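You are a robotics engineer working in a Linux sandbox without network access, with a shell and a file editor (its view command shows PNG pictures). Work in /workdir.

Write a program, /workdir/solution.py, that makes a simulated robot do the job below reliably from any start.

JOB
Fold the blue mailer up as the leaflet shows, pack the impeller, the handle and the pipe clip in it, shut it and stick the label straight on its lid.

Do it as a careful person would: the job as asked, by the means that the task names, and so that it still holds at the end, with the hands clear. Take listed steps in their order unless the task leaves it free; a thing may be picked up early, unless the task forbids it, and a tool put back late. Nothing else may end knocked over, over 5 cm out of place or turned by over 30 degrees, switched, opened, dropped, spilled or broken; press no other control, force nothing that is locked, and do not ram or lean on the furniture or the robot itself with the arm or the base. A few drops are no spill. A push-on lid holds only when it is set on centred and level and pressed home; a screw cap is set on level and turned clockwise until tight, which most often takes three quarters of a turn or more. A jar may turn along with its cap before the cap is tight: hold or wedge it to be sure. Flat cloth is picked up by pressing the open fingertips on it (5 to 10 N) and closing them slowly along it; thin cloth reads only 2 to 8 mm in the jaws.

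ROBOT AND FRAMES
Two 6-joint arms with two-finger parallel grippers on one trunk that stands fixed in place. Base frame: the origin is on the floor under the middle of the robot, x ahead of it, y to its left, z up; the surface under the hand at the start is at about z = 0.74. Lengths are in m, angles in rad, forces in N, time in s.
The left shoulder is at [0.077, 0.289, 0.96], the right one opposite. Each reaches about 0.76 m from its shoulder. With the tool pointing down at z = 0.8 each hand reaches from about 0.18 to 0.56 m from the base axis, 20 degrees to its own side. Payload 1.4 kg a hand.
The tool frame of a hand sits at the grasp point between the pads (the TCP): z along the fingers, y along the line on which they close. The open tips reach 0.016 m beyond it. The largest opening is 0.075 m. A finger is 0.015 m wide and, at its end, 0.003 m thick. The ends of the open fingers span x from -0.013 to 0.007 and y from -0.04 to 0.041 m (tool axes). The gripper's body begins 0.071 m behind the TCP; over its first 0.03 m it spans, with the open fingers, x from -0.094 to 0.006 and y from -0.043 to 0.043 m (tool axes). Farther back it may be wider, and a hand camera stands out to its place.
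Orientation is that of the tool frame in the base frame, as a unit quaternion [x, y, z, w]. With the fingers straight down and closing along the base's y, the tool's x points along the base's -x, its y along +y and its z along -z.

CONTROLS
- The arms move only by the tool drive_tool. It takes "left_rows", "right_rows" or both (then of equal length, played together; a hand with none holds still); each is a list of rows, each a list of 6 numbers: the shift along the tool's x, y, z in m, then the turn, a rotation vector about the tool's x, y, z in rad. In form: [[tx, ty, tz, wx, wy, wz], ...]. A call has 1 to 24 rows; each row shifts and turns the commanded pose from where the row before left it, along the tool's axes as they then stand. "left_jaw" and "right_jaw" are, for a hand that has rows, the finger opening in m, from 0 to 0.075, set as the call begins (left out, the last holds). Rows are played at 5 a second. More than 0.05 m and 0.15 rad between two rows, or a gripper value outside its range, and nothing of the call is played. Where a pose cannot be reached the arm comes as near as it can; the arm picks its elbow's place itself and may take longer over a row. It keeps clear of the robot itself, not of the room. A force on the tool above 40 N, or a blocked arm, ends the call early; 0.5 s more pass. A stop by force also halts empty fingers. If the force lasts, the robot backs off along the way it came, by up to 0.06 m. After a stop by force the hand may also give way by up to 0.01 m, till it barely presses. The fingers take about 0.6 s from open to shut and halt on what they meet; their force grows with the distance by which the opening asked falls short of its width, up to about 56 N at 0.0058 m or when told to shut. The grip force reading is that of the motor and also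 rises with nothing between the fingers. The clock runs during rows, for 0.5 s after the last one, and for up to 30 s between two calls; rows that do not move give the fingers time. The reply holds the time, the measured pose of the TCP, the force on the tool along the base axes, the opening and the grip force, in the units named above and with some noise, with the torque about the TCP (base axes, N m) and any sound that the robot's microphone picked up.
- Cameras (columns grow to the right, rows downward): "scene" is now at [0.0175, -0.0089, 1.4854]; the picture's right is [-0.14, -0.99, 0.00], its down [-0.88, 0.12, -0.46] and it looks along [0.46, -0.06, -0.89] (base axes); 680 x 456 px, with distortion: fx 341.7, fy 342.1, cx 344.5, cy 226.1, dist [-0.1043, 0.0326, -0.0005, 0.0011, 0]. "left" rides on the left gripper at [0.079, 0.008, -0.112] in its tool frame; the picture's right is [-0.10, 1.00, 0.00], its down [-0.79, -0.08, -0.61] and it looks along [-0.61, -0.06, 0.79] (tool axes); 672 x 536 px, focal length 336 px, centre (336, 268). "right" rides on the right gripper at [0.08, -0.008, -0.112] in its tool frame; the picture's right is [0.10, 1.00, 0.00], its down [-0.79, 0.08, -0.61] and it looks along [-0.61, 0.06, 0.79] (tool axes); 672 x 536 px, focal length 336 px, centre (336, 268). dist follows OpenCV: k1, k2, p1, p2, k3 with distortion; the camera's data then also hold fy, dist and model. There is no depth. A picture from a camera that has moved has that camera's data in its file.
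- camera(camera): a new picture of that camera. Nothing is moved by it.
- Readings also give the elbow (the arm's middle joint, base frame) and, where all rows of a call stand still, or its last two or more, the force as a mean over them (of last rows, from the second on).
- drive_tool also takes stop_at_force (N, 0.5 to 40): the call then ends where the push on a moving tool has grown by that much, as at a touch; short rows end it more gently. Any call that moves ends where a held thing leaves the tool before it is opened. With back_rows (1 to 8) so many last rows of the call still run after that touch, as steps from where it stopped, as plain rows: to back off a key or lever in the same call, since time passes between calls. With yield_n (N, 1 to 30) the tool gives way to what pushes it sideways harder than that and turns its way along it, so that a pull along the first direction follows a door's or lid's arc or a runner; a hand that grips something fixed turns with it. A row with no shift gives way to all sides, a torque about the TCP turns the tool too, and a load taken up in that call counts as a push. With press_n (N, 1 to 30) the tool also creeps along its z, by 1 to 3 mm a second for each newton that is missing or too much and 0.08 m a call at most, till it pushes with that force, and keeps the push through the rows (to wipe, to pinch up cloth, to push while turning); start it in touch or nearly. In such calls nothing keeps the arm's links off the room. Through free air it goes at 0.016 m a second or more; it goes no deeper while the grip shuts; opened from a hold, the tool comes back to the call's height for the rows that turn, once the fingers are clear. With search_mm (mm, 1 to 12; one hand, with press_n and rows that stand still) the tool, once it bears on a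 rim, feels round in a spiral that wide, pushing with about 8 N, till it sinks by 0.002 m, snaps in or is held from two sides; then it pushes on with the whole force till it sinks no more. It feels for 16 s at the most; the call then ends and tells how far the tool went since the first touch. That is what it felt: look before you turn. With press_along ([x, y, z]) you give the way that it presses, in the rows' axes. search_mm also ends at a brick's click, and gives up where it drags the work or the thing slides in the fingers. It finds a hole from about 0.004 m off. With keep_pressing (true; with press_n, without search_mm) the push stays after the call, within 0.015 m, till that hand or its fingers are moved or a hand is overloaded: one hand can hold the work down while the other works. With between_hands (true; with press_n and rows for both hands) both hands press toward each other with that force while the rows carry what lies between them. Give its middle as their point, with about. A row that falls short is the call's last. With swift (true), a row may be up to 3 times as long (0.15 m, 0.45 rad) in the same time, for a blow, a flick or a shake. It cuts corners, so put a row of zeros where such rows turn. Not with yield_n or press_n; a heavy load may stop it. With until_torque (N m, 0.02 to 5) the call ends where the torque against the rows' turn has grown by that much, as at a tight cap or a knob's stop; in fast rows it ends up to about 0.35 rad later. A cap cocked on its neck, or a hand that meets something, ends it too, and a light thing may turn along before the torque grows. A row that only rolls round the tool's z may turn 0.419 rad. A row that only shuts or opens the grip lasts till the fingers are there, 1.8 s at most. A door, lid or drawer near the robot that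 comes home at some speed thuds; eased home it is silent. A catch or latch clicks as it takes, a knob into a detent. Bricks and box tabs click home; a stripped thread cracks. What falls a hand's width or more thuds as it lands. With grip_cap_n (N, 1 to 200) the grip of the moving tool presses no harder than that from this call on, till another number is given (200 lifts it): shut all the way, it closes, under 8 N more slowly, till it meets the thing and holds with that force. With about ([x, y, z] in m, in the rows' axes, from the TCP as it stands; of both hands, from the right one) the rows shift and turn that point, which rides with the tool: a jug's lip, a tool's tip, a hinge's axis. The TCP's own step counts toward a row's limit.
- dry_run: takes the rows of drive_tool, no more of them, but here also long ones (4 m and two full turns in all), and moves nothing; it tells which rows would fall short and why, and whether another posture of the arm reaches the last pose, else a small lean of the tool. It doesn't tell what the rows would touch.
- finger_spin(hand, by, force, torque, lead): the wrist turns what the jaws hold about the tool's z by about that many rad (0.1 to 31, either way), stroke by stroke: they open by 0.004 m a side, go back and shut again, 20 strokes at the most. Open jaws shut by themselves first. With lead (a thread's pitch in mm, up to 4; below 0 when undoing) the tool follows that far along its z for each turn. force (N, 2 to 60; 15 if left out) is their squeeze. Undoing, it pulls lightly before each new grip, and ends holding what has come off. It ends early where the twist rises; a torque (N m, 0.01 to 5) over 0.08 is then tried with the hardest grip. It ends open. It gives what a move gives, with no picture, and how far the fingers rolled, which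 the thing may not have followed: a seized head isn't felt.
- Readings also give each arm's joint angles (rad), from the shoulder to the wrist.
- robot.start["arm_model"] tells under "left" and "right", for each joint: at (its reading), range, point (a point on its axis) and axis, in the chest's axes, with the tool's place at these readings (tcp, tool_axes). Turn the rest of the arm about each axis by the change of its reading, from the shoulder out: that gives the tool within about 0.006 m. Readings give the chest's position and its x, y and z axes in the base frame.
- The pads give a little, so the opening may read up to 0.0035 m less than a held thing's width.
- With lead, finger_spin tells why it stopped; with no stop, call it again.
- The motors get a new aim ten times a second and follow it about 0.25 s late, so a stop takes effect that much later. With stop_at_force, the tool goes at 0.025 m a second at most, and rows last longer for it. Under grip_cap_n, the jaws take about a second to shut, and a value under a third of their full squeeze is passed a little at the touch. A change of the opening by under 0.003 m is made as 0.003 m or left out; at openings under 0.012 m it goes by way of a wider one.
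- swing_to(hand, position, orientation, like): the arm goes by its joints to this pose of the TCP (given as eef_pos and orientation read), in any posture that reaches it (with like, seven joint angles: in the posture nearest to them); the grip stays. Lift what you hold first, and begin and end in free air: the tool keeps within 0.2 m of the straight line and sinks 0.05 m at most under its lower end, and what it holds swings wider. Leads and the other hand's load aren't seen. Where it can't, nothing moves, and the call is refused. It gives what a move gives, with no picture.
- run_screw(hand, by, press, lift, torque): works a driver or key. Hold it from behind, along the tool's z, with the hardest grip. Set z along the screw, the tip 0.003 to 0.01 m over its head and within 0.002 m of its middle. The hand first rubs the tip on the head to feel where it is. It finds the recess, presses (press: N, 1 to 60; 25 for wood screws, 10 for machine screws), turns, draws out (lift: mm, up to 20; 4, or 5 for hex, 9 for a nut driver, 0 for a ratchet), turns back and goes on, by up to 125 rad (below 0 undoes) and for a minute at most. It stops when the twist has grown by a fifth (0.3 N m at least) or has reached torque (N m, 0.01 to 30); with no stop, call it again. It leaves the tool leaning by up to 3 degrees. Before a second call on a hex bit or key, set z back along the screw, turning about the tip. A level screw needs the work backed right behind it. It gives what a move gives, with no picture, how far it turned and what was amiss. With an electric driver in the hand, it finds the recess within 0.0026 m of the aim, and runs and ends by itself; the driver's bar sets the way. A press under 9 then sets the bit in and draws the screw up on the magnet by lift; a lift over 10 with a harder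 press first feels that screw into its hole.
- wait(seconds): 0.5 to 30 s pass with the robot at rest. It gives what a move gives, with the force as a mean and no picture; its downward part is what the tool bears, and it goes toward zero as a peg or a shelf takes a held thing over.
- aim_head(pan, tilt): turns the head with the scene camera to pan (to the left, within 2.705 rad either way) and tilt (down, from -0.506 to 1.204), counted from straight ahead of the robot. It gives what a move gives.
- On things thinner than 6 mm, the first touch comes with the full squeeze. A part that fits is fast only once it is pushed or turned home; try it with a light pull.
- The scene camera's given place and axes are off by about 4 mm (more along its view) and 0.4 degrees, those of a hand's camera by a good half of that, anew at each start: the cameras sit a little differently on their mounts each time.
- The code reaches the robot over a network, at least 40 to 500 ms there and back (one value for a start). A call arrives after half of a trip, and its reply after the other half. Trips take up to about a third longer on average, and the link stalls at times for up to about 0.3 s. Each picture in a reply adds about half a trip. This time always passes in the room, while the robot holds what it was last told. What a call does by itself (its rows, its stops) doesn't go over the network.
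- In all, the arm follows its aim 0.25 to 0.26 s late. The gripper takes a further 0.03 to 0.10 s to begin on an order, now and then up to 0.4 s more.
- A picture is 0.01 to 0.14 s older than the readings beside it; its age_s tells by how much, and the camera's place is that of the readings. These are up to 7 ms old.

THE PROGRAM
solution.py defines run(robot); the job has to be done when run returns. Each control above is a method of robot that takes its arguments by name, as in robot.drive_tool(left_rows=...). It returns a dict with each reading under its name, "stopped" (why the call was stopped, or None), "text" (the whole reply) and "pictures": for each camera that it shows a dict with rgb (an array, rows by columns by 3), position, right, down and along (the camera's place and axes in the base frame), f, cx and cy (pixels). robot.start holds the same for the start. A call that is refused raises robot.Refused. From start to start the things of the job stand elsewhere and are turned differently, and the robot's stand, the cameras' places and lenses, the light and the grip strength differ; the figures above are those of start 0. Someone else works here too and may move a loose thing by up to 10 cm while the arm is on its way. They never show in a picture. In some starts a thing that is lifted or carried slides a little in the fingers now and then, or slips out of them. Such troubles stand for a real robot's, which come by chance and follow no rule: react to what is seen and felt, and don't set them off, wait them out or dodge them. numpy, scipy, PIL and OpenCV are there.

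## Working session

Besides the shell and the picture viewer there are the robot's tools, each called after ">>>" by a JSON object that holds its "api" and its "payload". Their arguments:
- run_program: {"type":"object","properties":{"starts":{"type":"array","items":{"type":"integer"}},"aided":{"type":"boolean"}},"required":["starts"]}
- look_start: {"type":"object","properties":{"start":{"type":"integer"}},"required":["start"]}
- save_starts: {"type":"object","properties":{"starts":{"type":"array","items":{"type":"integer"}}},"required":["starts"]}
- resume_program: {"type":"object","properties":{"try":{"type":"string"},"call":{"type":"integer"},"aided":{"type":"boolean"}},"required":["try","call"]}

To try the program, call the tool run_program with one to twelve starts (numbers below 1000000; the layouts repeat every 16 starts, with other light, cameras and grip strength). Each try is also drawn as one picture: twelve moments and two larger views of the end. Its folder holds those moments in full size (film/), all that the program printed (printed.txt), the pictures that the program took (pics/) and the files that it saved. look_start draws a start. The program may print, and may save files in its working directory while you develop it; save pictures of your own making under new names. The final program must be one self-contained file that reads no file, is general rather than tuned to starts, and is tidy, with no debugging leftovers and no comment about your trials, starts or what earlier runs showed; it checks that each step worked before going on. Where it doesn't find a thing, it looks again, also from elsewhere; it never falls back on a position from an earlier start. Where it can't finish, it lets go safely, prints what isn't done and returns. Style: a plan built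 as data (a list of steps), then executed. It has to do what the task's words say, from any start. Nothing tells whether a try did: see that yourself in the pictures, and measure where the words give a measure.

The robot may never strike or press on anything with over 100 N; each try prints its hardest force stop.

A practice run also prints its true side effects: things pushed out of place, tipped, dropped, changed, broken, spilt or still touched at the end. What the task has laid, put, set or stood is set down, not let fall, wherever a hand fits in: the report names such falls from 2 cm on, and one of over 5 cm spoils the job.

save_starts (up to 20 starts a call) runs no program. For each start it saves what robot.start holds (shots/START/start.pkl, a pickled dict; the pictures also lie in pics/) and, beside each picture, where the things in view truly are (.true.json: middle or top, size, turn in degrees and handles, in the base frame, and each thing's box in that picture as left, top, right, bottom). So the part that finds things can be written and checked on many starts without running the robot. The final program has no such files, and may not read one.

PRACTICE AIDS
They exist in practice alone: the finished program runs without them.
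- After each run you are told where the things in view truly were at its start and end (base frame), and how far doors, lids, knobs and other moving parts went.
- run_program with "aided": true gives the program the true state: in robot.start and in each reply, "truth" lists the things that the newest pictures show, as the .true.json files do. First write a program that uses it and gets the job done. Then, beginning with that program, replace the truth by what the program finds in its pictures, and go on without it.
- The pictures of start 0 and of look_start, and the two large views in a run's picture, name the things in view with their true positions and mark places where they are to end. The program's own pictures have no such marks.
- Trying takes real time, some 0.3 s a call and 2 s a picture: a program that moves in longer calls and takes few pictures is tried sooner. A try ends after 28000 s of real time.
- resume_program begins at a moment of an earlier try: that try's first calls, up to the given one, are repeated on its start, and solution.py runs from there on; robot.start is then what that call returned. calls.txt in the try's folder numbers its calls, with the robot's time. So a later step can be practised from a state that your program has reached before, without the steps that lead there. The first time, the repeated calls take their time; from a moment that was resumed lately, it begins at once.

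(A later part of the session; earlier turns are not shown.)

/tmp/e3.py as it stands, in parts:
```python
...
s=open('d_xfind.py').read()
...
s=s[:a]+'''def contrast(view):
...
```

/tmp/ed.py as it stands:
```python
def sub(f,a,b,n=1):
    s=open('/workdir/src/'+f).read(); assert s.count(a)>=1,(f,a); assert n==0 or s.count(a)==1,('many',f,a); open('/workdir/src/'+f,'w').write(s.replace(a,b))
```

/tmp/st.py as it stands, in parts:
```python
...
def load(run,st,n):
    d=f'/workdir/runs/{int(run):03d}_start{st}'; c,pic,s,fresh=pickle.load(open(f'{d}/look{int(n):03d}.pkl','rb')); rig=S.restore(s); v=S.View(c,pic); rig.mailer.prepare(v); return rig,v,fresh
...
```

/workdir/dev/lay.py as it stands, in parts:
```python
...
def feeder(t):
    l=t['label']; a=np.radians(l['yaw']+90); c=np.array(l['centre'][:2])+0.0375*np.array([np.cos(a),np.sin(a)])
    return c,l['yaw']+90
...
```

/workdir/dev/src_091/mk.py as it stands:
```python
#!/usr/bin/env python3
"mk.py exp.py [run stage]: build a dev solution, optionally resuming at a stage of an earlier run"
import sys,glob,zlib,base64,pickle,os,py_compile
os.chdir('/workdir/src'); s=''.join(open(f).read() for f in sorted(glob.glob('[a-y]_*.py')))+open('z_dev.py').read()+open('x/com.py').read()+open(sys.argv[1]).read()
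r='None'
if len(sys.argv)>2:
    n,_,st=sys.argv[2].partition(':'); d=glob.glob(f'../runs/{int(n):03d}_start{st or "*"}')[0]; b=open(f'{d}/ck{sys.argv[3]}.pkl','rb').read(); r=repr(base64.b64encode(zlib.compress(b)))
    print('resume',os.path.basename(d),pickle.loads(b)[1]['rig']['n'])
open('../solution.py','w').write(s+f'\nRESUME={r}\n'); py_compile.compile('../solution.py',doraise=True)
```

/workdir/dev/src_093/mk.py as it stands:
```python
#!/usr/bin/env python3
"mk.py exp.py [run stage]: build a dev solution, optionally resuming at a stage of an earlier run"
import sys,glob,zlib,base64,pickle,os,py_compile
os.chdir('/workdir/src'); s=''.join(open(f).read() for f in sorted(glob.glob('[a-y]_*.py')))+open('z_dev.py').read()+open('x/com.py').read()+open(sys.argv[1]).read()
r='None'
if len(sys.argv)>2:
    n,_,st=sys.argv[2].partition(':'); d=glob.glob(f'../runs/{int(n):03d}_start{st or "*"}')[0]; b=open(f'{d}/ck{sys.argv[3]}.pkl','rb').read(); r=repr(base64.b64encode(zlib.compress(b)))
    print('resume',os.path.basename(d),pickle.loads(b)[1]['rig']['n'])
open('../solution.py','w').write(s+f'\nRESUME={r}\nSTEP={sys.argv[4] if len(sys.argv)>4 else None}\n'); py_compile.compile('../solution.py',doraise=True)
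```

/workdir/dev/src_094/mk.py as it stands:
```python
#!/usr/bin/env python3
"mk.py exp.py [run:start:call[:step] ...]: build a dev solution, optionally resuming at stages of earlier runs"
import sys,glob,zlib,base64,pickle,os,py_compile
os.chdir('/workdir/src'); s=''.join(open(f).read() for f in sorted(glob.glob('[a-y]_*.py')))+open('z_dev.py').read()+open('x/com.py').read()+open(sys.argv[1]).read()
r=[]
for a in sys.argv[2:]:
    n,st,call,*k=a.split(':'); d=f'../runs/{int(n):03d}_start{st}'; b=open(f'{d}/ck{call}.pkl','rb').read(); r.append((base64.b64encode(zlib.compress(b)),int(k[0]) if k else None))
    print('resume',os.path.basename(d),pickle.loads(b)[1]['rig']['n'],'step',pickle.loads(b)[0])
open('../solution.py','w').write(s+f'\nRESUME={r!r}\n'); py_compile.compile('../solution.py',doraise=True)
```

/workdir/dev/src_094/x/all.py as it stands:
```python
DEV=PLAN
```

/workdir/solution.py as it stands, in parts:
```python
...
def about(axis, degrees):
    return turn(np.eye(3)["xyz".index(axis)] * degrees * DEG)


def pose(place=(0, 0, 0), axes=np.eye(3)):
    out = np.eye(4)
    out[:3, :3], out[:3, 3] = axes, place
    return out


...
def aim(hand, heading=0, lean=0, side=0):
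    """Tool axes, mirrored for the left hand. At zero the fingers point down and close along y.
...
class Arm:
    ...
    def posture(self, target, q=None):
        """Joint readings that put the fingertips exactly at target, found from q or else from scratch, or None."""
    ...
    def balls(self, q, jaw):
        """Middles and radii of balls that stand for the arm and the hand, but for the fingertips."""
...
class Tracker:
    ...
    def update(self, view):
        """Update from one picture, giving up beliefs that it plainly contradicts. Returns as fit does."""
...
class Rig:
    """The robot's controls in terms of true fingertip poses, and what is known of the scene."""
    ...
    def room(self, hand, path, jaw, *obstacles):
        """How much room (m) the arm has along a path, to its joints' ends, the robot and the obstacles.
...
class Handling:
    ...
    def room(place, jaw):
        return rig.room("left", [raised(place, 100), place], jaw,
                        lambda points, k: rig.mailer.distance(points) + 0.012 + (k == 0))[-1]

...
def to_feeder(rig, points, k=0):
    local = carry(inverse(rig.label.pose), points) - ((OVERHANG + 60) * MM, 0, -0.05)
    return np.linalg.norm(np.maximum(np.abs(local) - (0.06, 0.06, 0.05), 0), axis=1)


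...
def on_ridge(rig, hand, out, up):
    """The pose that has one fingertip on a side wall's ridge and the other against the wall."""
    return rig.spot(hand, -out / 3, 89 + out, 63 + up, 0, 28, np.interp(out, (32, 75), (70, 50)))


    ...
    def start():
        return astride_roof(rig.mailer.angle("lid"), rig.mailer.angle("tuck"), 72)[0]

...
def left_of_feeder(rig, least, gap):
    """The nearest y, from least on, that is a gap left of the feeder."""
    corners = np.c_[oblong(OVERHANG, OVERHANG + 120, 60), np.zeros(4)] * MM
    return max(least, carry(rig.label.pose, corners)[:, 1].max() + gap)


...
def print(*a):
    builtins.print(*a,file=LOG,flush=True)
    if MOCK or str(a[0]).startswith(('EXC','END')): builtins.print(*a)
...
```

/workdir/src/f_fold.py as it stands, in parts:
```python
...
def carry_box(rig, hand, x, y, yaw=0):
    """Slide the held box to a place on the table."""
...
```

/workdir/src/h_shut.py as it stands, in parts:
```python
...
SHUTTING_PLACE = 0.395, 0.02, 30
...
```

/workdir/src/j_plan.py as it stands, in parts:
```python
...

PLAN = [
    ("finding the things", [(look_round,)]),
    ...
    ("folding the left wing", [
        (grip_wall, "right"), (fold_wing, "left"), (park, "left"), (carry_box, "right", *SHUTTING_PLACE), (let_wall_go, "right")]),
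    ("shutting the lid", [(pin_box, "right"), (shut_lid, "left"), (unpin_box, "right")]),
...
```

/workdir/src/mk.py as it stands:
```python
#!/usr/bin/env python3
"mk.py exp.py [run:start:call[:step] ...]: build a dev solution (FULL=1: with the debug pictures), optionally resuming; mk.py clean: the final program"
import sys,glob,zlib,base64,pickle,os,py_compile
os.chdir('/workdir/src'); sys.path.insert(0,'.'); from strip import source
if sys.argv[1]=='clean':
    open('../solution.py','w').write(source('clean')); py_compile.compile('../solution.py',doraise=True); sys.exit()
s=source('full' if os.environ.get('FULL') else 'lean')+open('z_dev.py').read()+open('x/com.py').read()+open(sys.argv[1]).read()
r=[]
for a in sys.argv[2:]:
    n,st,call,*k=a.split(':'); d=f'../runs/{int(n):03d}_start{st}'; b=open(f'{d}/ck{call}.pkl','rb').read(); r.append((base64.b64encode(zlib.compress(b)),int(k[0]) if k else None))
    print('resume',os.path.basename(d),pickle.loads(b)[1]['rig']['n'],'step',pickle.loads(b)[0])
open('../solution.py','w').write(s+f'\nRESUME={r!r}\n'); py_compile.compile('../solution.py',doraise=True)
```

```bash
cd /workdir/src; cat mock.py | head -80; ./mk.py x/all.py; time python3 mock.py 3 2>&1 | tail -30
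```

```text
"kinematic stand-in for the robot: catches exceptions, unreachable poses and keep-clear hits. usage: mock.py start"
import sys,os,pickle,json,glob,io,contextlib
sys.path[:0]=['/workdir','/workdir/dev']; os.chdir('/workdir/dev'); import geo
os.makedirs('/tmp/mock',exist_ok=True); os.chdir('/tmp/mock')
import solution as S, numpy as np
S.MOCK=True
import g2; os.chdir('/tmp/mock')
S.fit_sheet=lambda v,p,o,s:(p,float(v.name=="left" or M0.jaw["right"]>0.005))
def _reloc(t,*a):
    if t.x[:2].any(): return 1
    m=M0.rig.truth['blue mailer']; t.x[:3]=*m['centre'][:2],((m['yaw']+270)%360-180)*S.DEG; return 1
S.Tracker.relocate=_reloc; S.Tracker.agreement=lambda t,v:1
S.Tracker.update=lambda t,v:(np.arange(200),np.ones(200,bool))
def _search(t,v,c,r,least=0):
    if t.pose is None: T=M0.rig.truth[t.name]; lab=t.name=='label'; t.pose=S.pose(T['centre'],S.about('z',T['yaw']+90*lab))@S.pose((-0.0455*lab,0,0))
    t.score=1; M0.was[t.name]=S.on_table(t); return True
S.Thing.search=_search
_sd=S.set_down
def set_down(rig,end):
    part=rig.parts[rig.last]; part.pose=end@S.inverse(M0.at)@M0.was[part.name]; _sd(rig,end)
S.set_down=set_down
S.Tracker.surprise=lambda t,v:(-1,0,0)
S.Tracker.find=lambda t,v,n,lo,hi:(t.expect(n,t.angle(n),0.5),99)[1]
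class Mock:
    class Refused(Exception): pass
    def __init__(s,n):
        s.start=pickle.load(open(f'/workdir/shots/{n}/start.pkl','rb')); t={}
        for f in glob.glob(f'/workdir/shots/{n}/pics/*.true.json'):
            j=json.load(open(f)); t.update({x['name']:x for x in(j if isinstance(j,list) else j['things'])})
        s.start['truth']=list(t.values()); s.said=set()
        s.X={h:S.inverse(S.Arm(h,s.start).chain(S.Arm(h,s.start).q)[0])@S.View(h,s.start['pictures'][h]).told for h in S.HANDS}
    def attach(s,rig):
        s.rig=rig; rig.seed=False; s.q={h:a.q for h,a in rig.arms.items()}; s.jaw={h:a.jaw for h,a in rig.arms.items()}
        cm=S.Arm.commands
        def commands(arm,path,forces,*x):
            q=arm.wanted; out=cm(arm,path,forces,*x); o=rig.arms[S.OTHER[arm.hand]]; B=geo.full(o.hand,o.goal,o.wanted,o.jaw)
            for M,qc in list(zip(path,out))[::2]+[(path[-1],out[-1])]:
                C=geo.full(arm.hand,arm.chain(qc)[0]@S.TIP,qc,arm.jaw); Bc=geo.full(o.hand,o.chain(o.sent)[0]@S.TIP,o.sent,o.jaw)
                q=arm.solve(M,q); M0=M; M=arm.chain(q+arm.offset)[0]@S.TIP; bent=np.linalg.norm(S.turn_of(M0[:3,:3].T@M[:3,:3]))/S.DEG; A=geo.full(arm.hand,M,q,arm.jaw); l=geo.hand(arm.hand,arm.jaw)[1]; n=len(l)
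                fr=rig.mailer.poses; hc=g2.handclear(arm.hand,M,s.jaw[arm.hand] if s.nj is None else s.nj,fr); hc.pop('plate'); hc.pop('table'); hc.update({'L'+k:d.min() for k,d in g2.pd(fr,A[n:]).items()})
                for k,v,lim in(*[(k,v,0.003) for k,v in hc.items()],('cplate',geo.plate(C[:n,:3]).min(),0.010),('clink',(geo.plate(C[n:,:3])-C[n:,3]).min(),0.018),('carm',geo.armarm(C[::2],Bc[::2]),0.015),('plate',geo.plate(A[:n,:3]).min(),0.008),('arm',geo.armarm(A[::2],B[::2]),0.015),('feeder',(S.to_feeder(rig,A[:,:3])-A[:,3]).min() if rig.label.pose is not None and rig.step!='take_label' else 1,0.012),('table',A[:n][l>1,2].min()-0.74,0.008),('bent',-bent/1000,-0.001)):
                    if v<lim: s.warn(rig,arm.hand,k,v,M)
            return out
        S.Arm.commands=commands; mv=S.Rig.move
        def move(r,h,*a,**k):
            s.nj=k['jaw']/1000 if k.get('jaw') is not None else None; return mv(r,h,*a,**k)
        S.Rig.move=move
    nj=None; W={}; was={}
    def warn(s,rig,h,k,v,M):
        key=(rig.stage,h,k); p=S.carry(S.inverse(rig.mailer.frame),M[:3,3])*1e3; w=s.W.setdefault(key,[9,None,rig.n,rig.n]); w[3]=rig.n
        if v<w[0]: w[:2]=v,p
    def reply(s):
        r=dict(stopped=None,text='',t=0)
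        for h,a in s.rig.arms.items():
            q=np.zeros(7); q[S.JOINTS]=s.q[h]; r.update({h+'_joint angles':q,h+'_eef_pos':a.chain(s.q[h])[0][:3,3],h+'_force':[0,0,0],h+'_gripper_width':0.009 if abs(s.jaw[h]-0.007)<1e-6 else max(s.jaw[h],0.002),h+'_grasp_force':33})
        return r
    def drive_tool(s,**k):
        for h in S.HANDS:
            if h+'_rows' in k:
                R=np.array(k[h+'_rows']); assert len(R)<=24 and np.linalg.norm(R[:,:3],axis=1).max()<0.05 and np.linalg.norm(R[:,3:],axis=1).max()<0.15
                s.q[h]=s.rig.arms[h].wanted; s.jaw[h]=k.get(h+'_jaw',s.jaw[h])
        if k.get('grip_cap_n')==22:
            s.at=s.rig.arms['left'].goal; s.jaw['left']=S.HANDLING[s.rig.last].width/1e3
        r=s.reply()
        if abs(k.get('left_jaw',0)-0.013)<1e-9 or abs(k.get('right_jaw',0)-0.013)<1e-9: r['text']='heard: click, click'
        return r
    def swing_to(s,**k): return s.reply()
    def wait(s,seconds): return s.reply()
    def aim_head(s,pan,tilt): return s.reply()
    def camera(s,camera):
        p=dict(s.start['pictures'][camera]); p['rgb']=p['rgb']*0+120
        if camera in S.HANDS:
            M=s.rig.arms[camera].chain(s.q[camera])[0]@s.X[camera]; p.update(position=M[:3,3],right=M[:3,0],down=M[:3,1],along=M[:3,2])
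        return dict(stopped=None,text='',pictures={camera:p})
o=io.StringIO()
M0=Mock(int(sys.argv[1]))
with contextlib.redirect_stdout(o): S.run(M0)
for l in o.getvalue().split('\n'):
    if l.startswith(('EXC','stroke')) or len(sys.argv)>2: print(l)
    elif l.startswith('=='):
stroke left 8 [ 30. 200.   3.] [ 0.9 -1.4 -9.9] to [325.  20.] 0 #56 
stroke right 8 [  30. -200.    3.] [ 0.9  1.4 -9.9] to [325.  20.] 0 #60 
stroke left 8 [ 30. 200.   3.] [ 0.9 -1.4 -9.9] to [420.  75.] 0 #163 
stroke right 8 [  30. -200.    3.] [ 0.9  1.4 -9.9] to [420.  75.] 0 #167 
EXC 20 @285 the left wall isn't between the fingers ['lock_wall']
EXC 20 @337 the left wall isn't between the fingers ['lock_wall']
EXC 20 @389 the left wall isn't between the fingers ['lock_wall']
EXC 20 @441 the left wall isn't between the fingers ['lock_wall']
real	0m47.949s
user	0m46.535s
sys	0m1.261s
```

```bash
cd /workdir/src; python3 - <<'EOF'
import sys; sys.path.insert(0,'/tmp')
from ed import sub
sub('mock.py',"        if k.get('grip_cap_n')==22:","        if k.get('grip_cap_n')==32: s.jaw['left' if 'left_jaw' in k else 'right']=0.0086\n        if k.get('grip_cap_n')==22:")
EOF
tail -8 mock.py; (python3 mock.py 3 > /tmp/m3.txt 2>&1 &) ; python3 mock.py 9 2>&1 | tail -40; sleep 3; cat /tmp/m3.txt
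```

```text
o=io.StringIO()
M0=Mock(int(sys.argv[1]))
with contextlib.redirect_stdout(o): S.run(M0)
for l in o.getvalue().split('\n'):
    if l.startswith(('EXC','stroke')) or len(sys.argv)>2: print(l)
    elif l.startswith('=='):
        k=int(l.split()[1]); w=[f"{h[0]}:{n} {v[0]*1e3:.0f}@{v[2]}-{v[3]}({v[1][0]:.0f},{v[1][1]:.0f},{v[1][2]:.0f})" for (st,h,n),v in Mock.W.items() if st==k and(len(sys.argv)<2 or os.environ.get('ALL') or n in('cplate','clink','carm','plate','arm','bent','table','feeder'))]
        if w or os.environ.get('V'): print(l.split(' t=')[0][:50],*w)
== 4 step_back @37 l:bent -3@37-37(183,384,160)
== 5 lay_out @41 r:feeder 4@47-50(30,-200,3)
stroke left 8 [ 30. 200.   3.] [ 0.9 -1.4 -9.9] to [325.   88.1] 0 #41 
stroke right 8 [  30. -200.    3.] [ 0.1  1.6 -9.9] to [325.   88.1] 0 #45 
== 9 flatten_wing left @130 l:bent -2@135-135(55,188,165)
== 11 move_on @141 r:feeder 7@148-151(85,-200,3)
stroke left 8 [ 30. 200.   3.] [ 0.9 -1.4 -9.9] to [420.   88.1] 0 #141 
stroke right 8 [  30. -200.    3.] [ 0.9  1.4 -9.9] to [420.   88.1] 0 #145 
== 26 curl_wall right 90 15 @307 r:feeder 10@307-311(-0,-250,50)
== 40 fold_tuck right @405 r:bent -6@409-409(32,-48,176)
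== 48 pin_box right @467 r:feeder 0@468-472(-11,-121,75)
== 50 unpin_box right @507 r:feeder 2@507-508(0,-88,69)
stroke left 8 [ 30. 200.   3.] [ 0.9 -1.4 -9.9] to [325.  20.] 0 #56 
stroke right 8 [  30. -200.    3.] [ 0.9  1.4 -9.9] to [325.  20.] 0 #60 
stroke left 8 [ 30. 200.   3.] [ 0.9 -1.4 -9.9] to [420.  75.] 0 #163 
stroke right 8 [  30. -200.    3.] [ 0.9  1.4 -9.9] to [420.  75.] 0 #167 
== 40 fold_tuck right @426 r:bent -6@430-430(32,-48,176)
```

```bash
cd /workdir/src; cat h_shut.py; grep -n "== 46" -A45 ../runs/103_start137/log.txt | cut -c1-200 | head -80; grep -n "def to_feeder" -A14 g_*.py
```

```text
# ---------------------------------------------------------------- shutting

SHUTTING_PLACE = 0.395, 0.02, 30


def grip_wall(rig, hand):
    """Hold the box by the front end of a side wall."""
    def place(up):
        return rig.spot(hand, -25 - up / 4, 85, 49 + up, 0, 42, -1)

    arm = rig.arms[hand]
    rig.move(hand, [beside(rig, hand, place(90), 0, 40, 0), place(50)], jaw=36, settle=1)
    rig.look(hand)
    rig.move(hand, [place(30), place(0)], step=10, settle=2)
    rig.move(hand, place(0), jaw=7, rest=5)
    rig.show("wall gripped", hand)
    if arm.jaw < 8 * MM or arm.squeeze < 10:
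        raise Trouble(f"the {hand} hand has missed the side wall")
    bear_down(rig, hand, 6)
    rig.mailer.shaken(2, 1)
    rig.look(hand)
    rig.mailer.ride(hand)


def fold_tuck(rig, hand):
    """Swing the tuck flap level in a pinch."""
    s = SIGN[hand]
    grip = pose(np.array([270, s * 48, 0]) * MM, about("y", 90) @ aim(hand, 90, 55))

    def place(tuck, lid, back=0):
        return rig.mailer.posed("tuck", tuck, lid) @ grip @ pose((0, 0, -back * MM))

    def now(back):
        return place(rig.mailer.angle("tuck"), rig.mailer.angle("lid"), back)

    if rig.mailer.angle("tuck") > 35:
        return
    rig.move(hand, [now(110), now(55)], jaw=40, settle=1)
    rig.look(hand)
    rig.move(hand, now(0), step=10, settle=1)
    rig.move(hand, now(0), jaw=0, rest=5)
    rig.move(hand, [place(a, -a / 20) for a in range(10, 101, 9)], force=-UP, swing=5)
    rig.call("camera", camera=hand); rig.show("level", hand)
    rig.wait(5)
    rig.move(hand, [place(a, -2) for a in (85, 70, 55)], swing=5)
    rig.move(hand, place(55, -2), jaw=30, rest=3)
    rig.move(hand, place(55, -2, 70), step=12)
    rig.move(hand, rig.spot(hand, 0, 170, 200, 45, 20, 20))
    rig.mailer.expect("lid", 0, 6)
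    kept = rig.measure("tuck", settles(96), -5, 115, hand, "scene")
    if kept is not None and kept < 35:
        raise Trouble("the tuck flap hasn't taken its fold")


def fold_wing(rig, hand):
    """Swing a lid wing under the tuck flap, until it rests square to the lid. A wing that is nearly there only needs a nudge."""
    def attitude(b):
        return np.interp(b, [30, 110], [0, -25]), np.interp(b, [30, 110], [14, 0]), 66

    arc = Arc(rig, hand, hand + " wing", 171, SIGN[hand] * 125, 6, attitude)
    top, nudge, kept = 156, False, rig.mailer.angle(arc.name)
    if kept > 88.5:
        return
    for _ in range(5):
        start, nudge = min(60, kept - 18), 66 < kept < 84 and not nudge
        rig.move(hand, [beside(rig, hand, arc.place(start), 0, out, up) for out, up in ((70, 40), (48, 12))], jaw=0, settle=1)
        rig.look(hand)
        rig.move(hand, arc.place(start), step=10, settle=1)
        reached = arc.follow(start, 97 if nudge else top)
        rig.wait(1 if nudge else 6)
        arc.back_to(reached, 65)
        rig.picture(hand); rig.show("  backed", hand)
        rig.move(hand, [arc.place(50, 30), rig.spot(hand, -10, 125, 215, 90, 5, -15)])
        rig.mailer.shaken(2, 1)
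        rig.mailer.expect("lid", rig.mailer.angle("lid"), 5)
        likely = 92 if nudge else settles(reached)
        kept = rig.measure(arc.name, likely, -12, 110, hand, "scene") or likely
        if kept > 88.5:
            return
        if nudge or kept >= 84:
            top = min(168, top + 7)
    raise Trouble(f"the {arc.name} springs back to {kept:.0f} degrees")


def on_ridge(rig, hand, out, up):
    """The pose that has one fingertip on a side wall's ridge and the other against the wall."""
    return rig.spot(hand, -out / 3, 89 + out, 63 + up, 0, 28, np.interp(out, (32, 75), (70, 50)))


def pin_box(rig, hand):
    """Hold the box down by the outer edge of a side wall, where the fingers are clear of the lid's wing."""
    rig.travel(hand, on_ridge(rig, hand, 75, 70), jaw=18)
    rig.move(hand, on_ridge(rig, hand, 32, 12), settle=1)
    rig.look(hand)
    rig.move(hand, on_ridge(rig, hand, 8, 7), step=8, settle=2)
    rig.move(hand, on_ridge(rig, hand, -4, 7), step=3, settle=1)
    rig.call("camera", camera=hand); rig.show("near", hand)
    rig.move(hand, [on_ridge(rig, hand, -5, 0)] * 3, step=3, force=np.outer((3, 7, 11), -UP), rest=4)
    rig.mailer.shaken(3, 1.5)
    rig.look(hand)
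    rig.show("pinned", hand)
    if rig.where(hand)[2] < 52:
        raise Trouble("the fingers have slipped off the side wall")


def unpin_box(rig, hand):
    rig.move(hand, [rig.arms[hand].goal, on_ridge(rig, hand, 3, 12)], step=4, force=[-3 * UP, (0, 0, 0)])
    rig.move(hand, on_ridge(rig, hand, 75, 70), step=15)
    rig.mailer.shaken(3, 1.5)
    park(rig, hand)


def roof(rig, lid, tuck):
    """The fingertips' places on the tuck flap and on the lid, with these two creases at these angles."""
    return (carry(rig.mailer.posed("tuck", tuck, lid), np.array([278, 0, -1.5]) * MM),
            carry(rig.mailer.posed("lid", lid), np.array([186, 0, -1.5]) * MM))


def is_shut(rig):
    return rig.mailer.angle("lid") > 85


def shut_lid(rig, hand):
    """With a finger on the lid and one on the tuck flap, fold the flap under and lead it in behind the front wall."""
    arm, shift = rig.arms[hand], np.zeros(3)

    def place(tip, pitch, beside):
        return pose(tip + rig.along(cos(pitch), 0, sin(pitch)) * beside * MM,
                    rig.mailer.frame[:3, :3] @ aim(hand, 90, 25, -pitch))

    def astride_roof(lid, tuck, jaw=None):
        near, far = roof(rig, lid, tuck)
        span = np.linalg.norm(far - near)
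        jaw = jaw or span / MM
        return place(near, max(-24, np.arcsin((far - near)[2] / span) / DEG), jaw / 2), jaw

    def lead(target, jaw, force):
        rig.move(hand, pose(shift) @ target, step=5, swing=4, jaw=jaw, force=-force * UP)
        shift[:] = np.clip(shift + 0.5 * (target - arm.tip)[:3, 3], -0.012, 0.012)

    def see(lid, tuck):
        rig.mailer.shaken(1.5, 0.7)
        rig.mailer.expect("lid", lid, 5)
        rig.mailer.expect("tuck", tuck, 7)
        rig.mailer.update(rig.picture(OTHER[hand]))
        rig.show(f"roof {lid} {tuck} seen {rig.mailer.angle('lid'):.0f} {rig.mailer.angle('tuck'):.0f}+-{rig.mailer.doubt('tuck'):.1f} {shift*1e3}", hand)
        return rig.mailer.angle("tuck")

    def start():
        return astride_roof(rig.mailer.angle("lid"), rig.mailer.angle("tuck"), 72)[0]

    if is_shut(rig):
        return
    rig.move(hand, [beside(rig, hand, start(), 0, 60, 50), raised(start(), 35)], jaw=72, settle=1)
    rig.look(hand)
    rig.move(hand, raised(start(), 8), settle=2)
    low = np.clip(rig.mailer.angle("lid"), 18, 40)
    for lid, tuck in np.linspace((rig.mailer.angle("lid"), rig.mailer.angle("tuck")), (low, 100), 5)[1:]:
        lead(*astride_roof(lid, tuck, 72), tuck / 40)
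        rig.picture("right"); rig.show(f"lead {lid:.0f} {tuck:.0f} {shift*1e3}", hand)
    for tuck in (104, 114, 125):
        lead(*astride_roof(low, tuck), 2.5)
        rig.picture("right"); rig.show(f"close {tuck} {shift*1e3}", hand)
    way = [(lid, *astride_roof(lid, 125)) for lid in (27, 36, 44, 51, 58, 64) if lid > low]
    down = [(place(roof(rig, lid, 90)[1], pitch, -jaw / 2), jaw) for lid, pitch, jaw in
            ((68, 18, 46), (73, 8, 60), (80, 5, 74), (87, 5, 74), (94, 5, 74), (94, 5, 74))]
    jaw = way[0][2]
    for lid, target, _ in way:
        lead(target, jaw, 2)
        if see(lid, 125) < 118 and lid < 50:
            jaw -= 5
    for target, jaw in down:
        lead(target, jaw, 3.5)
        rig.picture("right"); rig.show(f"down {shift*1e3}", hand)
    rig.wait(8)
    rig.move(hand, [raised(arm.tip, 20), raised(arm.tip, 90)], step=8)
    park(rig, hand)
    rig.mailer.expect("tuck", 90, 10)
    rig.mailer.expect("lid", 90, 4)
    rig.mailer.shaken(2, 1)
    rig.mailer.update(rig.picture(OTHER[hand]))
    rig.show(f"shut {rig.mailer.angle('lid'):.0f} {rig.mailer.angle('tuck'):.0f}")
    if not is_shut(rig):
        raise Trouble("the lid doesn't stay shut")
257:== 46 carry_box right 0.395 0.02 30 @741 t=1760
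258-carried #744 r:[-24.  -87.5  49.2] F[-2  1 13] j9.4/17 box(386,19,30) e(7,0,0) 
259-== 47 let_wall_go right @744 t=1765
260-== 48 pin_box right @747 t=1773
261-  !! 749 ['stopped in row 6 (right hand): the force on the tool passed its limit at 40 N (the readings are from after the stop); the commanded pose is now the measured one']
262-EXC 48 @750 the move was cut short: stopped in row 6 (right hand): the force on the tool passed its limit at 40 N (the rea ['pin_box', 'move', 'play']
263-Trouble in shutting the lid: the move was cut short: stopped in row 6 (right hand): the force on the tool passed its limit at 40 N (the readings are from after the stop); the commanded pose is now
264-stock front88/? back91/? lid-2/? tuck50/50.4 lo89/89.6 lt89/90.0 li89/89.4 lfe89/? lbe90/89.5 lw91/92.8 ro89/? rt90/? ri89/? rfe89/? rbe89/? rw98/? #764 box(377,12,27) e(8,0,0) 
265-== 48 pin_box right @764 t=1820 r-res [-47.1 -14.2  42.5 -14.8 -43.5  -9.7]
266-near #773 r:[ -5.1 -83.4  64.9] F[ 1 -2 -2] j18.4/0 box(374,19,26) e(11,-6,1) lid=-0 ri=87 rt=93
267-pinned #775 r:[ -3.7 -89.5  60.9] F[-2 -3 14] j19.4/6 box(374,19,26) e(10,-2,-0) 
268-== 49 shut_lid left @775 t=1839 r-res [  6.5  20.8  -3.5 -57.1   7.2  26.1]
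269-lead 3 62 [ 0.2 -1.5 -0.1] #782 l:[ 42.2   2.8 183.7] F[ 5 -5  2] j72.1/0 box(374,19,26) e(7,-0,0) lid=5 tuck=64
270-lead 8 75 [ 0.8 -2.6 -0.5] #783 l:[ 27.7   2.5 170.3] F[ 4 -4  3] j72.1/0 back=91 lid=10 tuck=75
271-lead 13 87 [ 1.5 -3.5 -1.9] #784 l:[ 17.8   2.2 157. ] F[ 5 -4  3] j72.1/1 lid=14 tuck=86
272-lead 18 100 [ 4.7 -3.3 -3.4] #785 l:[  7.5   2.4 141.7] F[0 1 5] j72.2/0 lid=22 tuck=93
273-close 104 [ 6.3 -3.5 -3.4] #786 l:[  6.5   1.9 139.4] F[ 3 -2  2] j59.4/1 tuck=104
274-close 114 [ 7.2 -3.1 -4.3] #787 l:[  9.4   0.1 137.9] F[ 3 -3  3] j53.8/1 tuck=113
275-  !! 788 ['stopped in row 4 (left hand): the held thing left the tool; the commanded pose is now the measured one']
276-  !! 790 ['stopped in row 1 (left hand): the held thing left the tool; the commanded pose is now the measured one']
277-  !! 792 ['stopped in row 3 (left hand): the held thing left the tool; the commanded pose is now the measured one']
278-close 125 [10.2 -1.2 -7.7] #794 l:[  7.5  -0.7 140.3] F[ 3 -3  6] j45.5/3 tuck=115
279-roof 27 125 seen 33 116+-0.7 [ 12.    0.5 -10.7] #796 l:[ -0.5  -1.3 132.2] F[ 1 -2  8] j45.7/5 lid=32
280-  !! 797 ['stopped in row 3 (left hand): the held thing left the tool; the commanded pose is now the measured one']
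281-roof 36 125 seen 50 126+-2.4 [12.   3.4 -9.2] #800 l:[-11.6  -2.8 114.7] F[-4  2  8] j41.0/3 box(377,21,24) e(5,-2,2) lid=55
282-roof 44 125 seen 63 121+-1.3 [12.   6.1 -6.1] #802 l:[-17.   -3.1 102.8] F[-3 -3  4] j40.9/3 box(378,22,24) e(5,-3,1) lid=66
283-roof 51 125 seen 70 124+-3.2 [12.   8.4 -2.6] #804 l:[-21.1  -3.3  93.9] F[-2 -3  2] j40.9/2 box(379,22,24) e(5,-2,1) lid=73
284-  !! 805 ['stopped in row 4 (left hand): the held thing left the tool; the commanded pose is now the measured one']
285-roof 58 125 seen 76 126+-4.4 [12.   8.3  1.6] #808 l:[-20.3  -0.9  83.9] F[-5  3  4] j40.8/2 box(384,25,21) e(-1,-4,3) lid=79 tuck=108
286-roof 64 125 seen 81 124+-3.4 [12.   8.1  5.1] #810 l:[-25.9  -0.2  77.6] F[-3 -2  2] j40.7/2 box(385,25,21) e(2,-4,2) lid=83
287-down [10.4  5.3  4.7] #811 l:[-24.7   3.2  86.6] F[-1 -1 -1] j45.7/1 lid=78 tuck=99
288-down [ 8.  -1.7  6.9] #812 l:[-29.6   9.7  79.2] F[-2  4  1] j59.8/0 lid=83 tuck=96
289-down [ 4.4 -8.4  7.5] #813 l:[-36.9   7.6  76. ] F[1 4 2] j74.0/0 lid=86 tuck=94
290-down [  2.1 -12.    7.8] #814 l:[-41.    6.   69.3] F[1 3 4] j74.0/1 lid=91 tuck=88
291-down [ -0.3 -12.    4.8] #815 l:[-40.9   5.4  68.2] F[0 4 7] j74.0/1 
292-down [ -2.8 -12.    2. ] #816 l:[-41.    5.2  67.9] F[2 3 9] j74.0/0 
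293-shut 90 90 #821 box(385,25,21) e(3,-4,1) 
294-== 50 unpin_box right @821 t=1929
295-== 51 take_label @825 t=1940
296-back #828 box(381,24,19) e(8,1,1) 
297-stroke right 0 [-84. -72.  50.] [ 2.5  4.3 -8.7] to [410.6  35.4] 30 #828 
298-    1 [-1.2 -2.3 -1.4] [-0.   0.2 -0. ] 0.3 #834 box(383,25,19) e(6,-0,0) 
299-    2 [-2.9 -1.8 -1.2] [ 0.2  0.3 -0. ] -0.2 #835 box(394,29,24) e(-5,-4,-5) 
300-    3 [-0.5 -1.2  0.5] [ 0.4  0.6 -0. ] -0.8 #836 box(406,36,29) e(-17,-11,-10) 
301-  end [-0.5 -1.2  0.5] #836 
302-shoved #840 box(406,36,29) e(9,-1,0) 
g_shove.py:12:def to_feeder(rig, points, k=0):
g_shove.py-13-    local = carry(inverse(rig.label.pose), points) - ((OVERHANG + 60) * MM, 0, -0.05)
g_shove.py-14-    return np.linalg.norm(np.maximum(np.abs(local) - (0.06, 0.06, 0.05), 0), axis=1)
g_shove.py-15-
g_shove.py-16-
g_shove.py-17-def wide_of_robot(points, k):
g_shove.py-18-    """The distance from the robot's plinth, less what the arm gives when it presses."""
g_shove.py-19-    return np.linalg.norm(np.maximum(points[:, ::2] - PLINTH - (0, 0.02), 0), axis=1) - 0.015
g_shove.py-20-
g_shove.py-21-
g_shove.py-22-def on_card(rig, point):
g_shove.py-23-    return rig.mailer.distance(carry(rig.mailer.frame, np.multiply([point], MM)))[0] < 0.005
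g_shove.py-24-
g_shove.py-25-
g_shove.py-26-def footing(rig):
```

```bash
cd /workdir/src; ls ../runs/103_start137 | grep -v -E "^(ck|look)"; tail -12 ../runs/103_start137/printed.txt | cut -c1-300; cat i_label.py; sed -n 1,12p g_shove.py
```

```text
calls.txt
film
film.png
log.txt
pics
printed.txt
solution.py
EXC 20 @352 the tabs of the left wall didn't click ['lock_wall']
EXC 35 @533 the mailer has been moved ['pack', 'look', 'look']
EXC 48 @750 the move was cut short: stopped in row 6 (right hand): the force on the tool passed its limit at 40 N (the rea ['pin_box', 'move', 'play']
END 53 943


# ---------------------------------------------------------------- the label

LIP = 30.3
LABEL_HOME = pose(np.array([-42.5, -17, LID_TOP]) * MM)
FAR_EDGE = np.array([LABEL_LONG * MM, 0, 0])


class Pinch:
    """The right hand's hold on a front corner of the label: which corner, and how the hand comes to it."""

    def __init__(self, corner, skew, flip, rise):
        self.corner, self.rise = corner, rise
        self.reach = min(18, 24 * cos(rise))
        self.jaw = min(75, 2 * (self.reach * sin(rise) + 15) / cos(rise))
        self.on_lip = pose((-self.reach * MM, corner * 42 * MM, 0), about("z", skew) @ about("y", 90) @ about("z", 90 * flip))

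    def place(self, label, rise, back=0):
        """The fingertips' pose with the label's lip bent up by rise degrees."""
        return label @ pose((LIP * MM, 0, 0), about("y", rise)) @ self.on_lip @ pose((0, 0, -back * MM))

    def peel(self, label):
        """The way that prises the corner up and draws the label off sideways."""
        hinge = np.array([0, self.corner * 30 * MM, 0])
        return [self.place(label @ pose(np.array([0, -self.corner * inward, up]) * MM)
                           @ pivot(hinge, (self.corner * roll * DEG, 0, 0)), self.rise)
                for inward, up, roll in ((0, 2, 20), (6, 20, 20), (15, 45, 10), (20, 80, 0))]

    def hull(self, tip):
        """Corners round the held label, however it droops."""
        lip = tip @ inverse(self.on_lip)
        corners = np.c_[oblong(-LIP - 5, LABEL_LONG - LIP + 5, LABEL_WIDE / 2 + 8), np.zeros(4)] * MM
        return np.vstack([carry(lip @ pose(axes=about("y", bend)), corners) for bend in (-25, 25)])

    def lay(self, home, slope, rise, up=0):
        """The fingertips' pose with the label's far edge at its place, and the label sloping up from it."""
        return self.place(raised(home, up) @ pivot(FAR_EDGE, (0, slope * DEG, 0)), rise - slope)


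def plan_pinch(rig, home):
    """The pinch, and the lip's rise on the lid, that leave the right arm most room at both ends."""
    label, options = rig.label.pose, []
    for corner, skew, flip in product((1, -1), (0, -15, 15, -30, 30, -45), (-1, 1)):
        ends = [[], []]
        for rise in (30, 45, 60):
            pinch = Pinch(corner, skew, flip, rise)
            path = [pinch.place(label, rise, 25), pinch.place(label, rise), *pinch.peel(label)]
            room = rig.room("right", path, pinch.jaw, partial(to_feeder, rig))[-1]
            ends[0].append((min(room, 0.012) - rise * 1e-4, rise, pinch))
            path = [pinch.lay(home, rise, rise, 40), pinch.lay(home, 16, rise), pinch.lay(home, 16, rise) @ pose((0, 0, -0.045))]
            ends[1].append((min(rig.room("right", path, 14)[-1], 0.012) - rise * 1e-4, rise))
        (first, _, pinch), (second, rise) = max(ends[0]), max(ends[1])
        options.append((min(first, second) - abs(skew) * 5e-5 - 0.001 * (corner < 0), len(options), pinch, rise))
    room, _, pinch, rise = max(options)
    if room < -0.012:
        raise Trouble("the right hand can't reach the label")
    rig.show(f"pinch {room*1e3:.1f} corner {pinch.corner} rise {pinch.rise} {rise} z {pinch.on_lip[:3,2]*10} x {pinch.on_lip[:3,0]*10}")
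    pinch.last_rise = rise
    return pinch


def on_feeder(rig, hand, doubt):
    """Whether the hand's camera shows the label on its feeder, about so many mm from where it was last seen."""
    found, share = fit_sheet(rig.picture(hand), rig.label.pose, LABEL, np.multiply(doubt, (1, 1, 0.8, 0.3, 0.3, 0.4)))
    rig.show(f"  label {share:.2f} {(inverse(rig.label.pose)@found)[:3,3]*1e3} {turn_of(inverse(rig.label.pose)@found)/DEG}")
    if share > 0.55:
        rig.label.pose = found
    return share > 0.55


def see_label(rig, hand, doubt):
    if not on_feeder(rig, hand, doubt):
        raise Trouble("the label isn't where it was")
    return rig.label.pose


def label_miss(rig, hand, slope):
    """How the label's far edge lies off its place on the lid, as a level move in the base frame or None, and its slope."""
    view = rig.picture(hand)
    rig.mailer.fit(view)
    meant = rig.mailer.frame @ LABEL_HOME @ pose(FAR_EDGE)
    tilted = meant @ pose(axes=about("y", slope))
    found, share = fit_sheet(view, tilted, oblong(-LABEL_LONG, 0, LABEL_WIDE / 2), (7, 7, 2, 4, 1 + slope / 5, 4))
    across = found[:3, 1]
    level = pose((*found[:2, 3], meant[2, 3]), turn(UP * np.arctan2(-across[0], across[1])))
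    rig.show(f"  miss {share:.2f} {(inverse(meant)@found)[:3,3]*1e3} {turn_of(inverse(meant)@level)[2]/DEG:.1f} {turn_of(inverse(meant)@found)/DEG} {rig.lab()}")
    return level @ inverse(meant) if share > 0.4 else None, -np.arcsin(found[2, 0]) / DEG


def take_label(rig):
    """Pinch a corner of the label's lip and peel the label off its feeder."""
    hand, arm = "right", rig.arms["right"]
    if rig.pinch or "lid" in rig.mailer.laden:
        return
    step_back(rig)
    fetch(rig)
    find_label(rig)
    pinch, label = plan_pinch(rig, rig.mailer.frame @ LABEL_HOME), rig.label.pose
    rig.travel(hand, pinch.peel(label)[-1], jaw=pinch.jaw)
    label = see_label(rig, hand, 12)
    rig.move(hand, [raised(pinch.place(label, pinch.rise, 25), 25), pinch.place(label, pinch.rise, 25)], step=12, settle=1)
    label = see_label(rig, hand, 4)
    rig.move(hand, pinch.place(label, pinch.rise), step=6, settle=2)
    rig.call("camera", camera=hand); rig.show(f"at {carry(inverse(label),arm.tip[:3,3])*1e3} meant {carry(inverse(label),arm.goal[:3,3])*1e3}")
    rig.move(hand, arm.goal, jaw=0, rest=6)
    rig.call("camera", camera=hand); rig.show(f"shut {carry(inverse(label),arm.tip[:3,3])*1e3} {rig.lab()}", hand)
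    path = pinch.peel(label)
    for target, pull in zip(path, (3, 3, 1, 0)):
        rig.move(hand, target, step=4, swing=4, force=pull * UP, loaded=True)
        rig.call("camera", camera=hand); rig.show(f"peel {(arm.tip-target)[:3,3]*1e3} {rig.lab()}", hand)
    if on_feeder(rig, hand, 5):
        raise Trouble("the label has stayed on its feeder")
    rig.pinch = pinch


def lay_label(rig):
    """Set the label's far edge on the lid, trim its place under the other hand's camera, and lay it down."""
    hand, other, arm, pinch = "right", "left", rig.arms["right"], rig.pinch

    def watch():
        before = rig.mailer.frame
        for camera in (other, hand):
            rig.look(camera, pinch.hull(arm.tip))
        rig.show(f"  watch {off_by(before, rig.mailer.frame)} {rig.odd}")
        if np.any(np.greater(off_by(before, rig.mailer.frame), (15, 6))):
            raise Trouble("the mailer has been moved")

    if not pinch:
        return
    rise = pinch.last_rise
    rig.travel(hand, pinch.lay(rig.mailer.frame @ LABEL_HOME, rise + 12, rise, 45), loaded=True)
    rig.travel(other, rig.at(24, 85, LID_TOP + 150, aim(other, 95, 25)), jaw=0)
    watch()
    home = rig.mailer.frame @ LABEL_HOME
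    rig.move(hand, [pinch.lay(home, rise + 12, rise, 8), pinch.lay(home, 30, rise, 2)], step=10, settle=1, loaded=True)
    watch()
    rig.move(other, rig.at(24, 28, LID_TOP + 60, aim(other, 95, 25)))
    for _ in range(4):
        miss, _ = label_miss(rig, other, 28)
        if miss is None or np.all(np.less(off_by(miss @ home, home), (2, 1))):
            break
        home = inverse(miss) @ pose((arm.tip - arm.goal)[:3, 3] * (1, 1, 0)) @ home
        rig.move(hand, pinch.lay(home, 30, rise, 2), step=4, swing=2, settle=2, loaded=True)
    rig.move(hand, [pinch.lay(home, slope, rise) for slope in (23, 16)], step=3, settle=1, loaded=True)
    label_miss(rig, other, 14); rig.show("low")
    hold(rig, other, 28, -20 + pinch.corner * 25, (95, 25, 0), 12, LID_TOP, over=30)
    rig.pinch = None
    rig.mailer.laden.add("lid")
    rig.move(hand, pose(arm.tip[:3, 3], arm.goal[:3, :3]), jaw=12, rest=4)
    rig.move(hand, [arm.goal @ pose((0, 0, -back * MM)) for back in (15, 45)], step=4, force=[-3 * arm.goal[:3, 2], (0, 0, 0)])
    rig.call("camera", camera=hand); rig.show(f"out {rig.lab()}", hand, other)
    let_go(rig, other, 60)
    park(rig, other)
    park(rig, hand)


def press_label(rig):
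    """Dab the label down all over with the open fingertips, from the far edge to the lip, and the lid with it."""
    hand = "left"

    def inspect():
        rig.travel(hand, rig.at(0, 15, LID_TOP + 70, aim(hand, 95, 25)), jaw=75)
        rig.mailer.shaken(3, 1.5)
        miss, slope = label_miss(rig, hand, 0)
        if miss is None:
            raise Trouble("the label doesn't show on the lid")
        return inverse(rig.mailer.frame) @ miss @ rig.mailer.frame @ LABEL_HOME, slope

    def dab(x, y, up):
        return rig.mailer.frame @ label @ pose(np.array([x, y, up]) * MM, aim(hand, 30, 20))

    rig.check_place()
    label, slope = inspect()
    for spots in (list(product((76, 45, 15), (20, 0, -20))), [(15, 10)], [(30, 10)]):
        rig.move(hand, dab(*spots[0], 50), jaw=38, settle=1)
        rig.mailer.fit(rig.picture(hand))
        for x, y in spots:
            rig.move(hand, dab(x, y, 14), step=12, settle=1)
            rig.move(hand, [dab(x, y, 2), dab(x, y, 0), dab(x, y, 0)], step=4, force=np.outer((0, 4, 8), -UP), rest=4)
            rig.move(hand, [dab(x, y, up) for up in (0, 0, 0, 3, 14)], step=4, force=np.outer((5, 2, 0, 0, 0), -UP))
            rig.call("camera", camera=hand); rig.show(f"dab", hand)
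        rig.move(hand, dab(x, y, 45))
        label, slope = inspect()
        if slope < 0.5:
            break
    park(rig, hand)
    if np.any(np.greater(off_by(label, LABEL_HOME), (15, 5))):
        raise Trouble("the label doesn't lie straight on the lid")
    if slope > 3:
        raise Trouble("the lid doesn't stay down")


# ---------------------------------------------------------------- sliding the mailer

NEAREST, FARTHEST, LEFTMOST, ON_TABLE = 0.11, 0.63, 0.37, 0.27
SPOTS = [(0, 0, LID_TOP), (30, 0, 3), (180, 0, 3), (0, 122, 3), (0, -122, 3), (-20, 0, 3), (-90, 0, 3)]
EDGES = [((x, s * y, z), (nx, s * ny, 0)) for s in (1, -1) for x, y, z, nx, ny in (
    (52, 205, 0, 1, 0), (-52, 205, 0, -1, 0), (256, 72.6, 0, 0, 1), (190, 135.7, 0, 0, 1), (-83, 137, 0, 0, 1),
    (58, 72, 50, 1, 0), (-58, 72, 50, -1, 0), (42, 90, 50, 0, 1), (-42, 90, 50, 0, 1))]


def to_feeder(rig, points, k=0):
```

```bash
cd /workdir/src; cat > /tmp/pinroom.py <<'EOF'
import sys,os,pickle,json,glob
sys.path[:0]=['/workdir']; os.chdir('/tmp/mock')
import solution as S, numpy as np
from functools import partial
class R: pass
for n in range(16):
    r=R(); r.start=pickle.load(open(f'/workdir/shots/{n}/start.pkl','rb')); t={}
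    for f in glob.glob(f'/workdir/shots/{n}/pics/*.true.json'):
        j=json.load(open(f)); t.update({x['name']:x for x in(j if isinstance(j,list) else j['things'])})
    rig=S.Rig(r); T=t['label']; rig.label.pose=S.pose(T['centre'],S.about('z',T['yaw']+90))@S.pose((-0.0455,0,0))
    a=rig.arms['left']; a.wanted=a.posture(S.pose((0.3,0.42,1.05),S.aim('left',-20,25)))
    o=[]
    for y in (0.02,0.04,0.06,0.08,0.1,0.12):
        rig.mailer.x[:3]=0.395,y,30*S.DEG
        path=[S.on_ridge(rig,'right',*p) for p in((75,70),(53,40),(32,12),(8,7),(-5,0))]
        arm=rig.arms['right']; q=None; d=9
        for p in path:
            q=arm.posture(p,q)
            if q is None: d=-9; break
            m,rad=arm.balls(q,0.018); d=min(d,(S.to_feeder(rig,m)-rad).min())
        o.append(f'{d*1e3:.0f}/{rig.room("right",path,18)[-1]*1e3:.0f}')
    print(n,f'{S.left_of_feeder(rig,-1,0):.3f} z{T["centre"][2]:.3f}',*o)
EOF
python3 /tmp/pinroom.py
```

```text
0 -0.396 z0.815 126/22 148/24 168/26 187/28 205/30 220/30
1 -0.255 z0.815 23/22 32/24 40/26 52/28 67/30 83/30
2 -0.309 z0.815 66/22 85/24 104/26 121/28 139/30 148/30
3 -0.422 z0.815 162/22 185/24 208/26 229/28 247/30 265/30
4 -0.328 z0.815 74/22 94/24 110/26 121/28 129/30 139/30
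5 -0.269 z0.815 30/22 37/24 48/26 62/28 78/30 95/30
6 -0.353 z0.815 100/22 117/24 135/26 143/28 151/30 161/30
7 -0.265 z0.815 31/22 40/24 52/26 66/28 81/30 97/30
8 -0.422 z0.815 161/22 177/24 186/26 196/28 207/30 219/30
9 -0.172 z0.815 -8/22 2/24 6/26 11/28 18/30 30/30
10 -0.352 z0.815 78/22 96/24 114/26 133/28 152/30 166/30
11 -0.237 z0.815 42/22 58/24 75/26 92/28 109/30 126/30
12 -0.310 z0.815 54/22 70/24 87/26 105/28 117/30 126/30
13 -0.334 z0.815 72/22 90/24 108/26 127/28 146/30 157/30
14 -0.304 z0.815 43/22 57/24 73/26 90/28 108/30 123/30
15 -0.222 z0.815 -3/22 9/24 25/26 40/28 49/30 61/30
```

```bash
cd /workdir/src; grep -n SHUTTING_PLACE *.py x/*.py; python3 - <<'EOF'
import sys; sys.path.insert(0,'/tmp')
from ed import sub
sub('h_shut.py','''SHUTTING_PLACE = 0.395, 0.02, 30


''','')
sub('j_plan.py','''PLAN = [''','''def turn_to_shut(rig):
    """Turn the box so that both hands reach its lid, clear of the feeder."""
    carry_box(rig, "right", 0.395, left_of_feeder(rig, 0.02, 0.28), 30)


PLAN = [''')
sub('j_plan.py','(carry_box, "right", *SHUTTING_PLACE)','(turn_to_shut,)')
EOF
./mk.py x/all.py; (python3 mock.py 15 > /tmp/m3.txt 2>&1 &) ; python3 mock.py 9 2>&1 | tail -40; sleep 5; cat /tmp/m3.txt; cat x/c1.py x/l4.py
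```

```text
h_shut.py:3:SHUTTING_PLACE = 0.395, 0.02, 30
j_plan.py:103:        (grip_wall, "right"), (fold_wing, "left"), (park, "left"), (carry_box, "right", *SHUTTING_PLACE), (let_wall_go, "right")]),
== 4 step_back @37 l:bent -3@37-37(183,384,160)
== 5 lay_out @41 r:feeder 4@47-50(30,-200,3)
stroke left 8 [ 30. 200.   3.] [ 0.9 -1.4 -9.9] to [325.   88.1] 0 #41 
stroke right 8 [  30. -200.    3.] [ 0.1  1.6 -9.9] to [325.   88.1] 0 #45 
== 9 flatten_wing left @130 l:bent -2@135-135(55,188,165)
== 11 move_on @141 r:feeder 7@148-151(85,-200,3)
stroke left 8 [ 30. 200.   3.] [ 0.9 -1.4 -9.9] to [420.   88.1] 0 #141 
stroke right 8 [  30. -200.    3.] [ 0.9  1.4 -9.9] to [420.   88.1] 0 #145 
== 26 curl_wall right 90 15 @307 r:feeder 10@307-311(-0,-250,50)
== 40 fold_tuck right @405 r:bent -6@409-409(32,-48,176)
== 49 shut_lid left @474 l:bent -2@474-474(58,40,238)
DEV=upto('wipe_wall')
TRIES=1
DEV=upto('lay_label')
TRIES=1
```

```bash
cd /workdir/src; cat /tmp/m3.txt; echo "DEV=upto('let_front_go')
TRIES=1" > x/c1.py; FULL=1 ./mk.py x/c1.py 103:140:360
```

```text
== 4 step_back @51 l:bent -3@51-51(-23,-464,160)
== 5 lay_out @55 r:bent -5@79-79(65,205,160) l:bent -4@168-168(254,-85,160)
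stroke right 9 [30.  0.  3.] [ 5.   0.  -8.7] to [439.4  46. ] -172 #55 
stroke right 3 [ 69. 205.   0.] [  0.   0. -10.] to [471.7  72.8] -155 #70 
stroke left 3 [ -69. -205.    0.] [ 1.3 -2.2 -9.7] to [404.6  54.6] -128 #82 
stroke left 3 [-83. 154.   0.] [ 5.   0.  -8.7] to [341.   90.2] -111 #96 
stroke left 3 [ 69. 205.   0.] [ 5.   0.  -8.7] to [328.  144.5] -89 #108 
stroke left 9 [30.  0.  3.] [ 2.2 -1.3 -9.7] to [381.2  95.4] -89 #121 
stroke left 3 [ 69. 205.   0.] [ 5.   0.  -8.7] to [301.4 170.5] -44 #132 
stroke left 3 [-83. 154.   0.] [ 1.3 -2.2 -9.7] to [270.9 132.6] -33 #149 
stroke left 3 [256.  -89.6   0. ] [ 2.2 -1.3 -9.7] to [278.1 146.3] -22 #160 
stroke left 3 [ 69. 205.   0.] [ 1.3 -2.2 -9.7] to [223.5 134.4] 0 #171 
stroke left 9 [180.   0.   3.] [ 2.6  0.  -9.7] to [325.  38.] 0 #184 
stroke left 8 [ 30. 200.   3.] [ 0.9 -1.4 -9.9] to [420.  75.] 0 #281 
stroke right 8 [  30. -200.    3.] [ 0.9  1.4 -9.9] to [420.  75.] 0 #285 
== 40 fold_tuck right @546 r:bent -6@550-550(32,-48,176)
resume 103_start140 360 step 18
```

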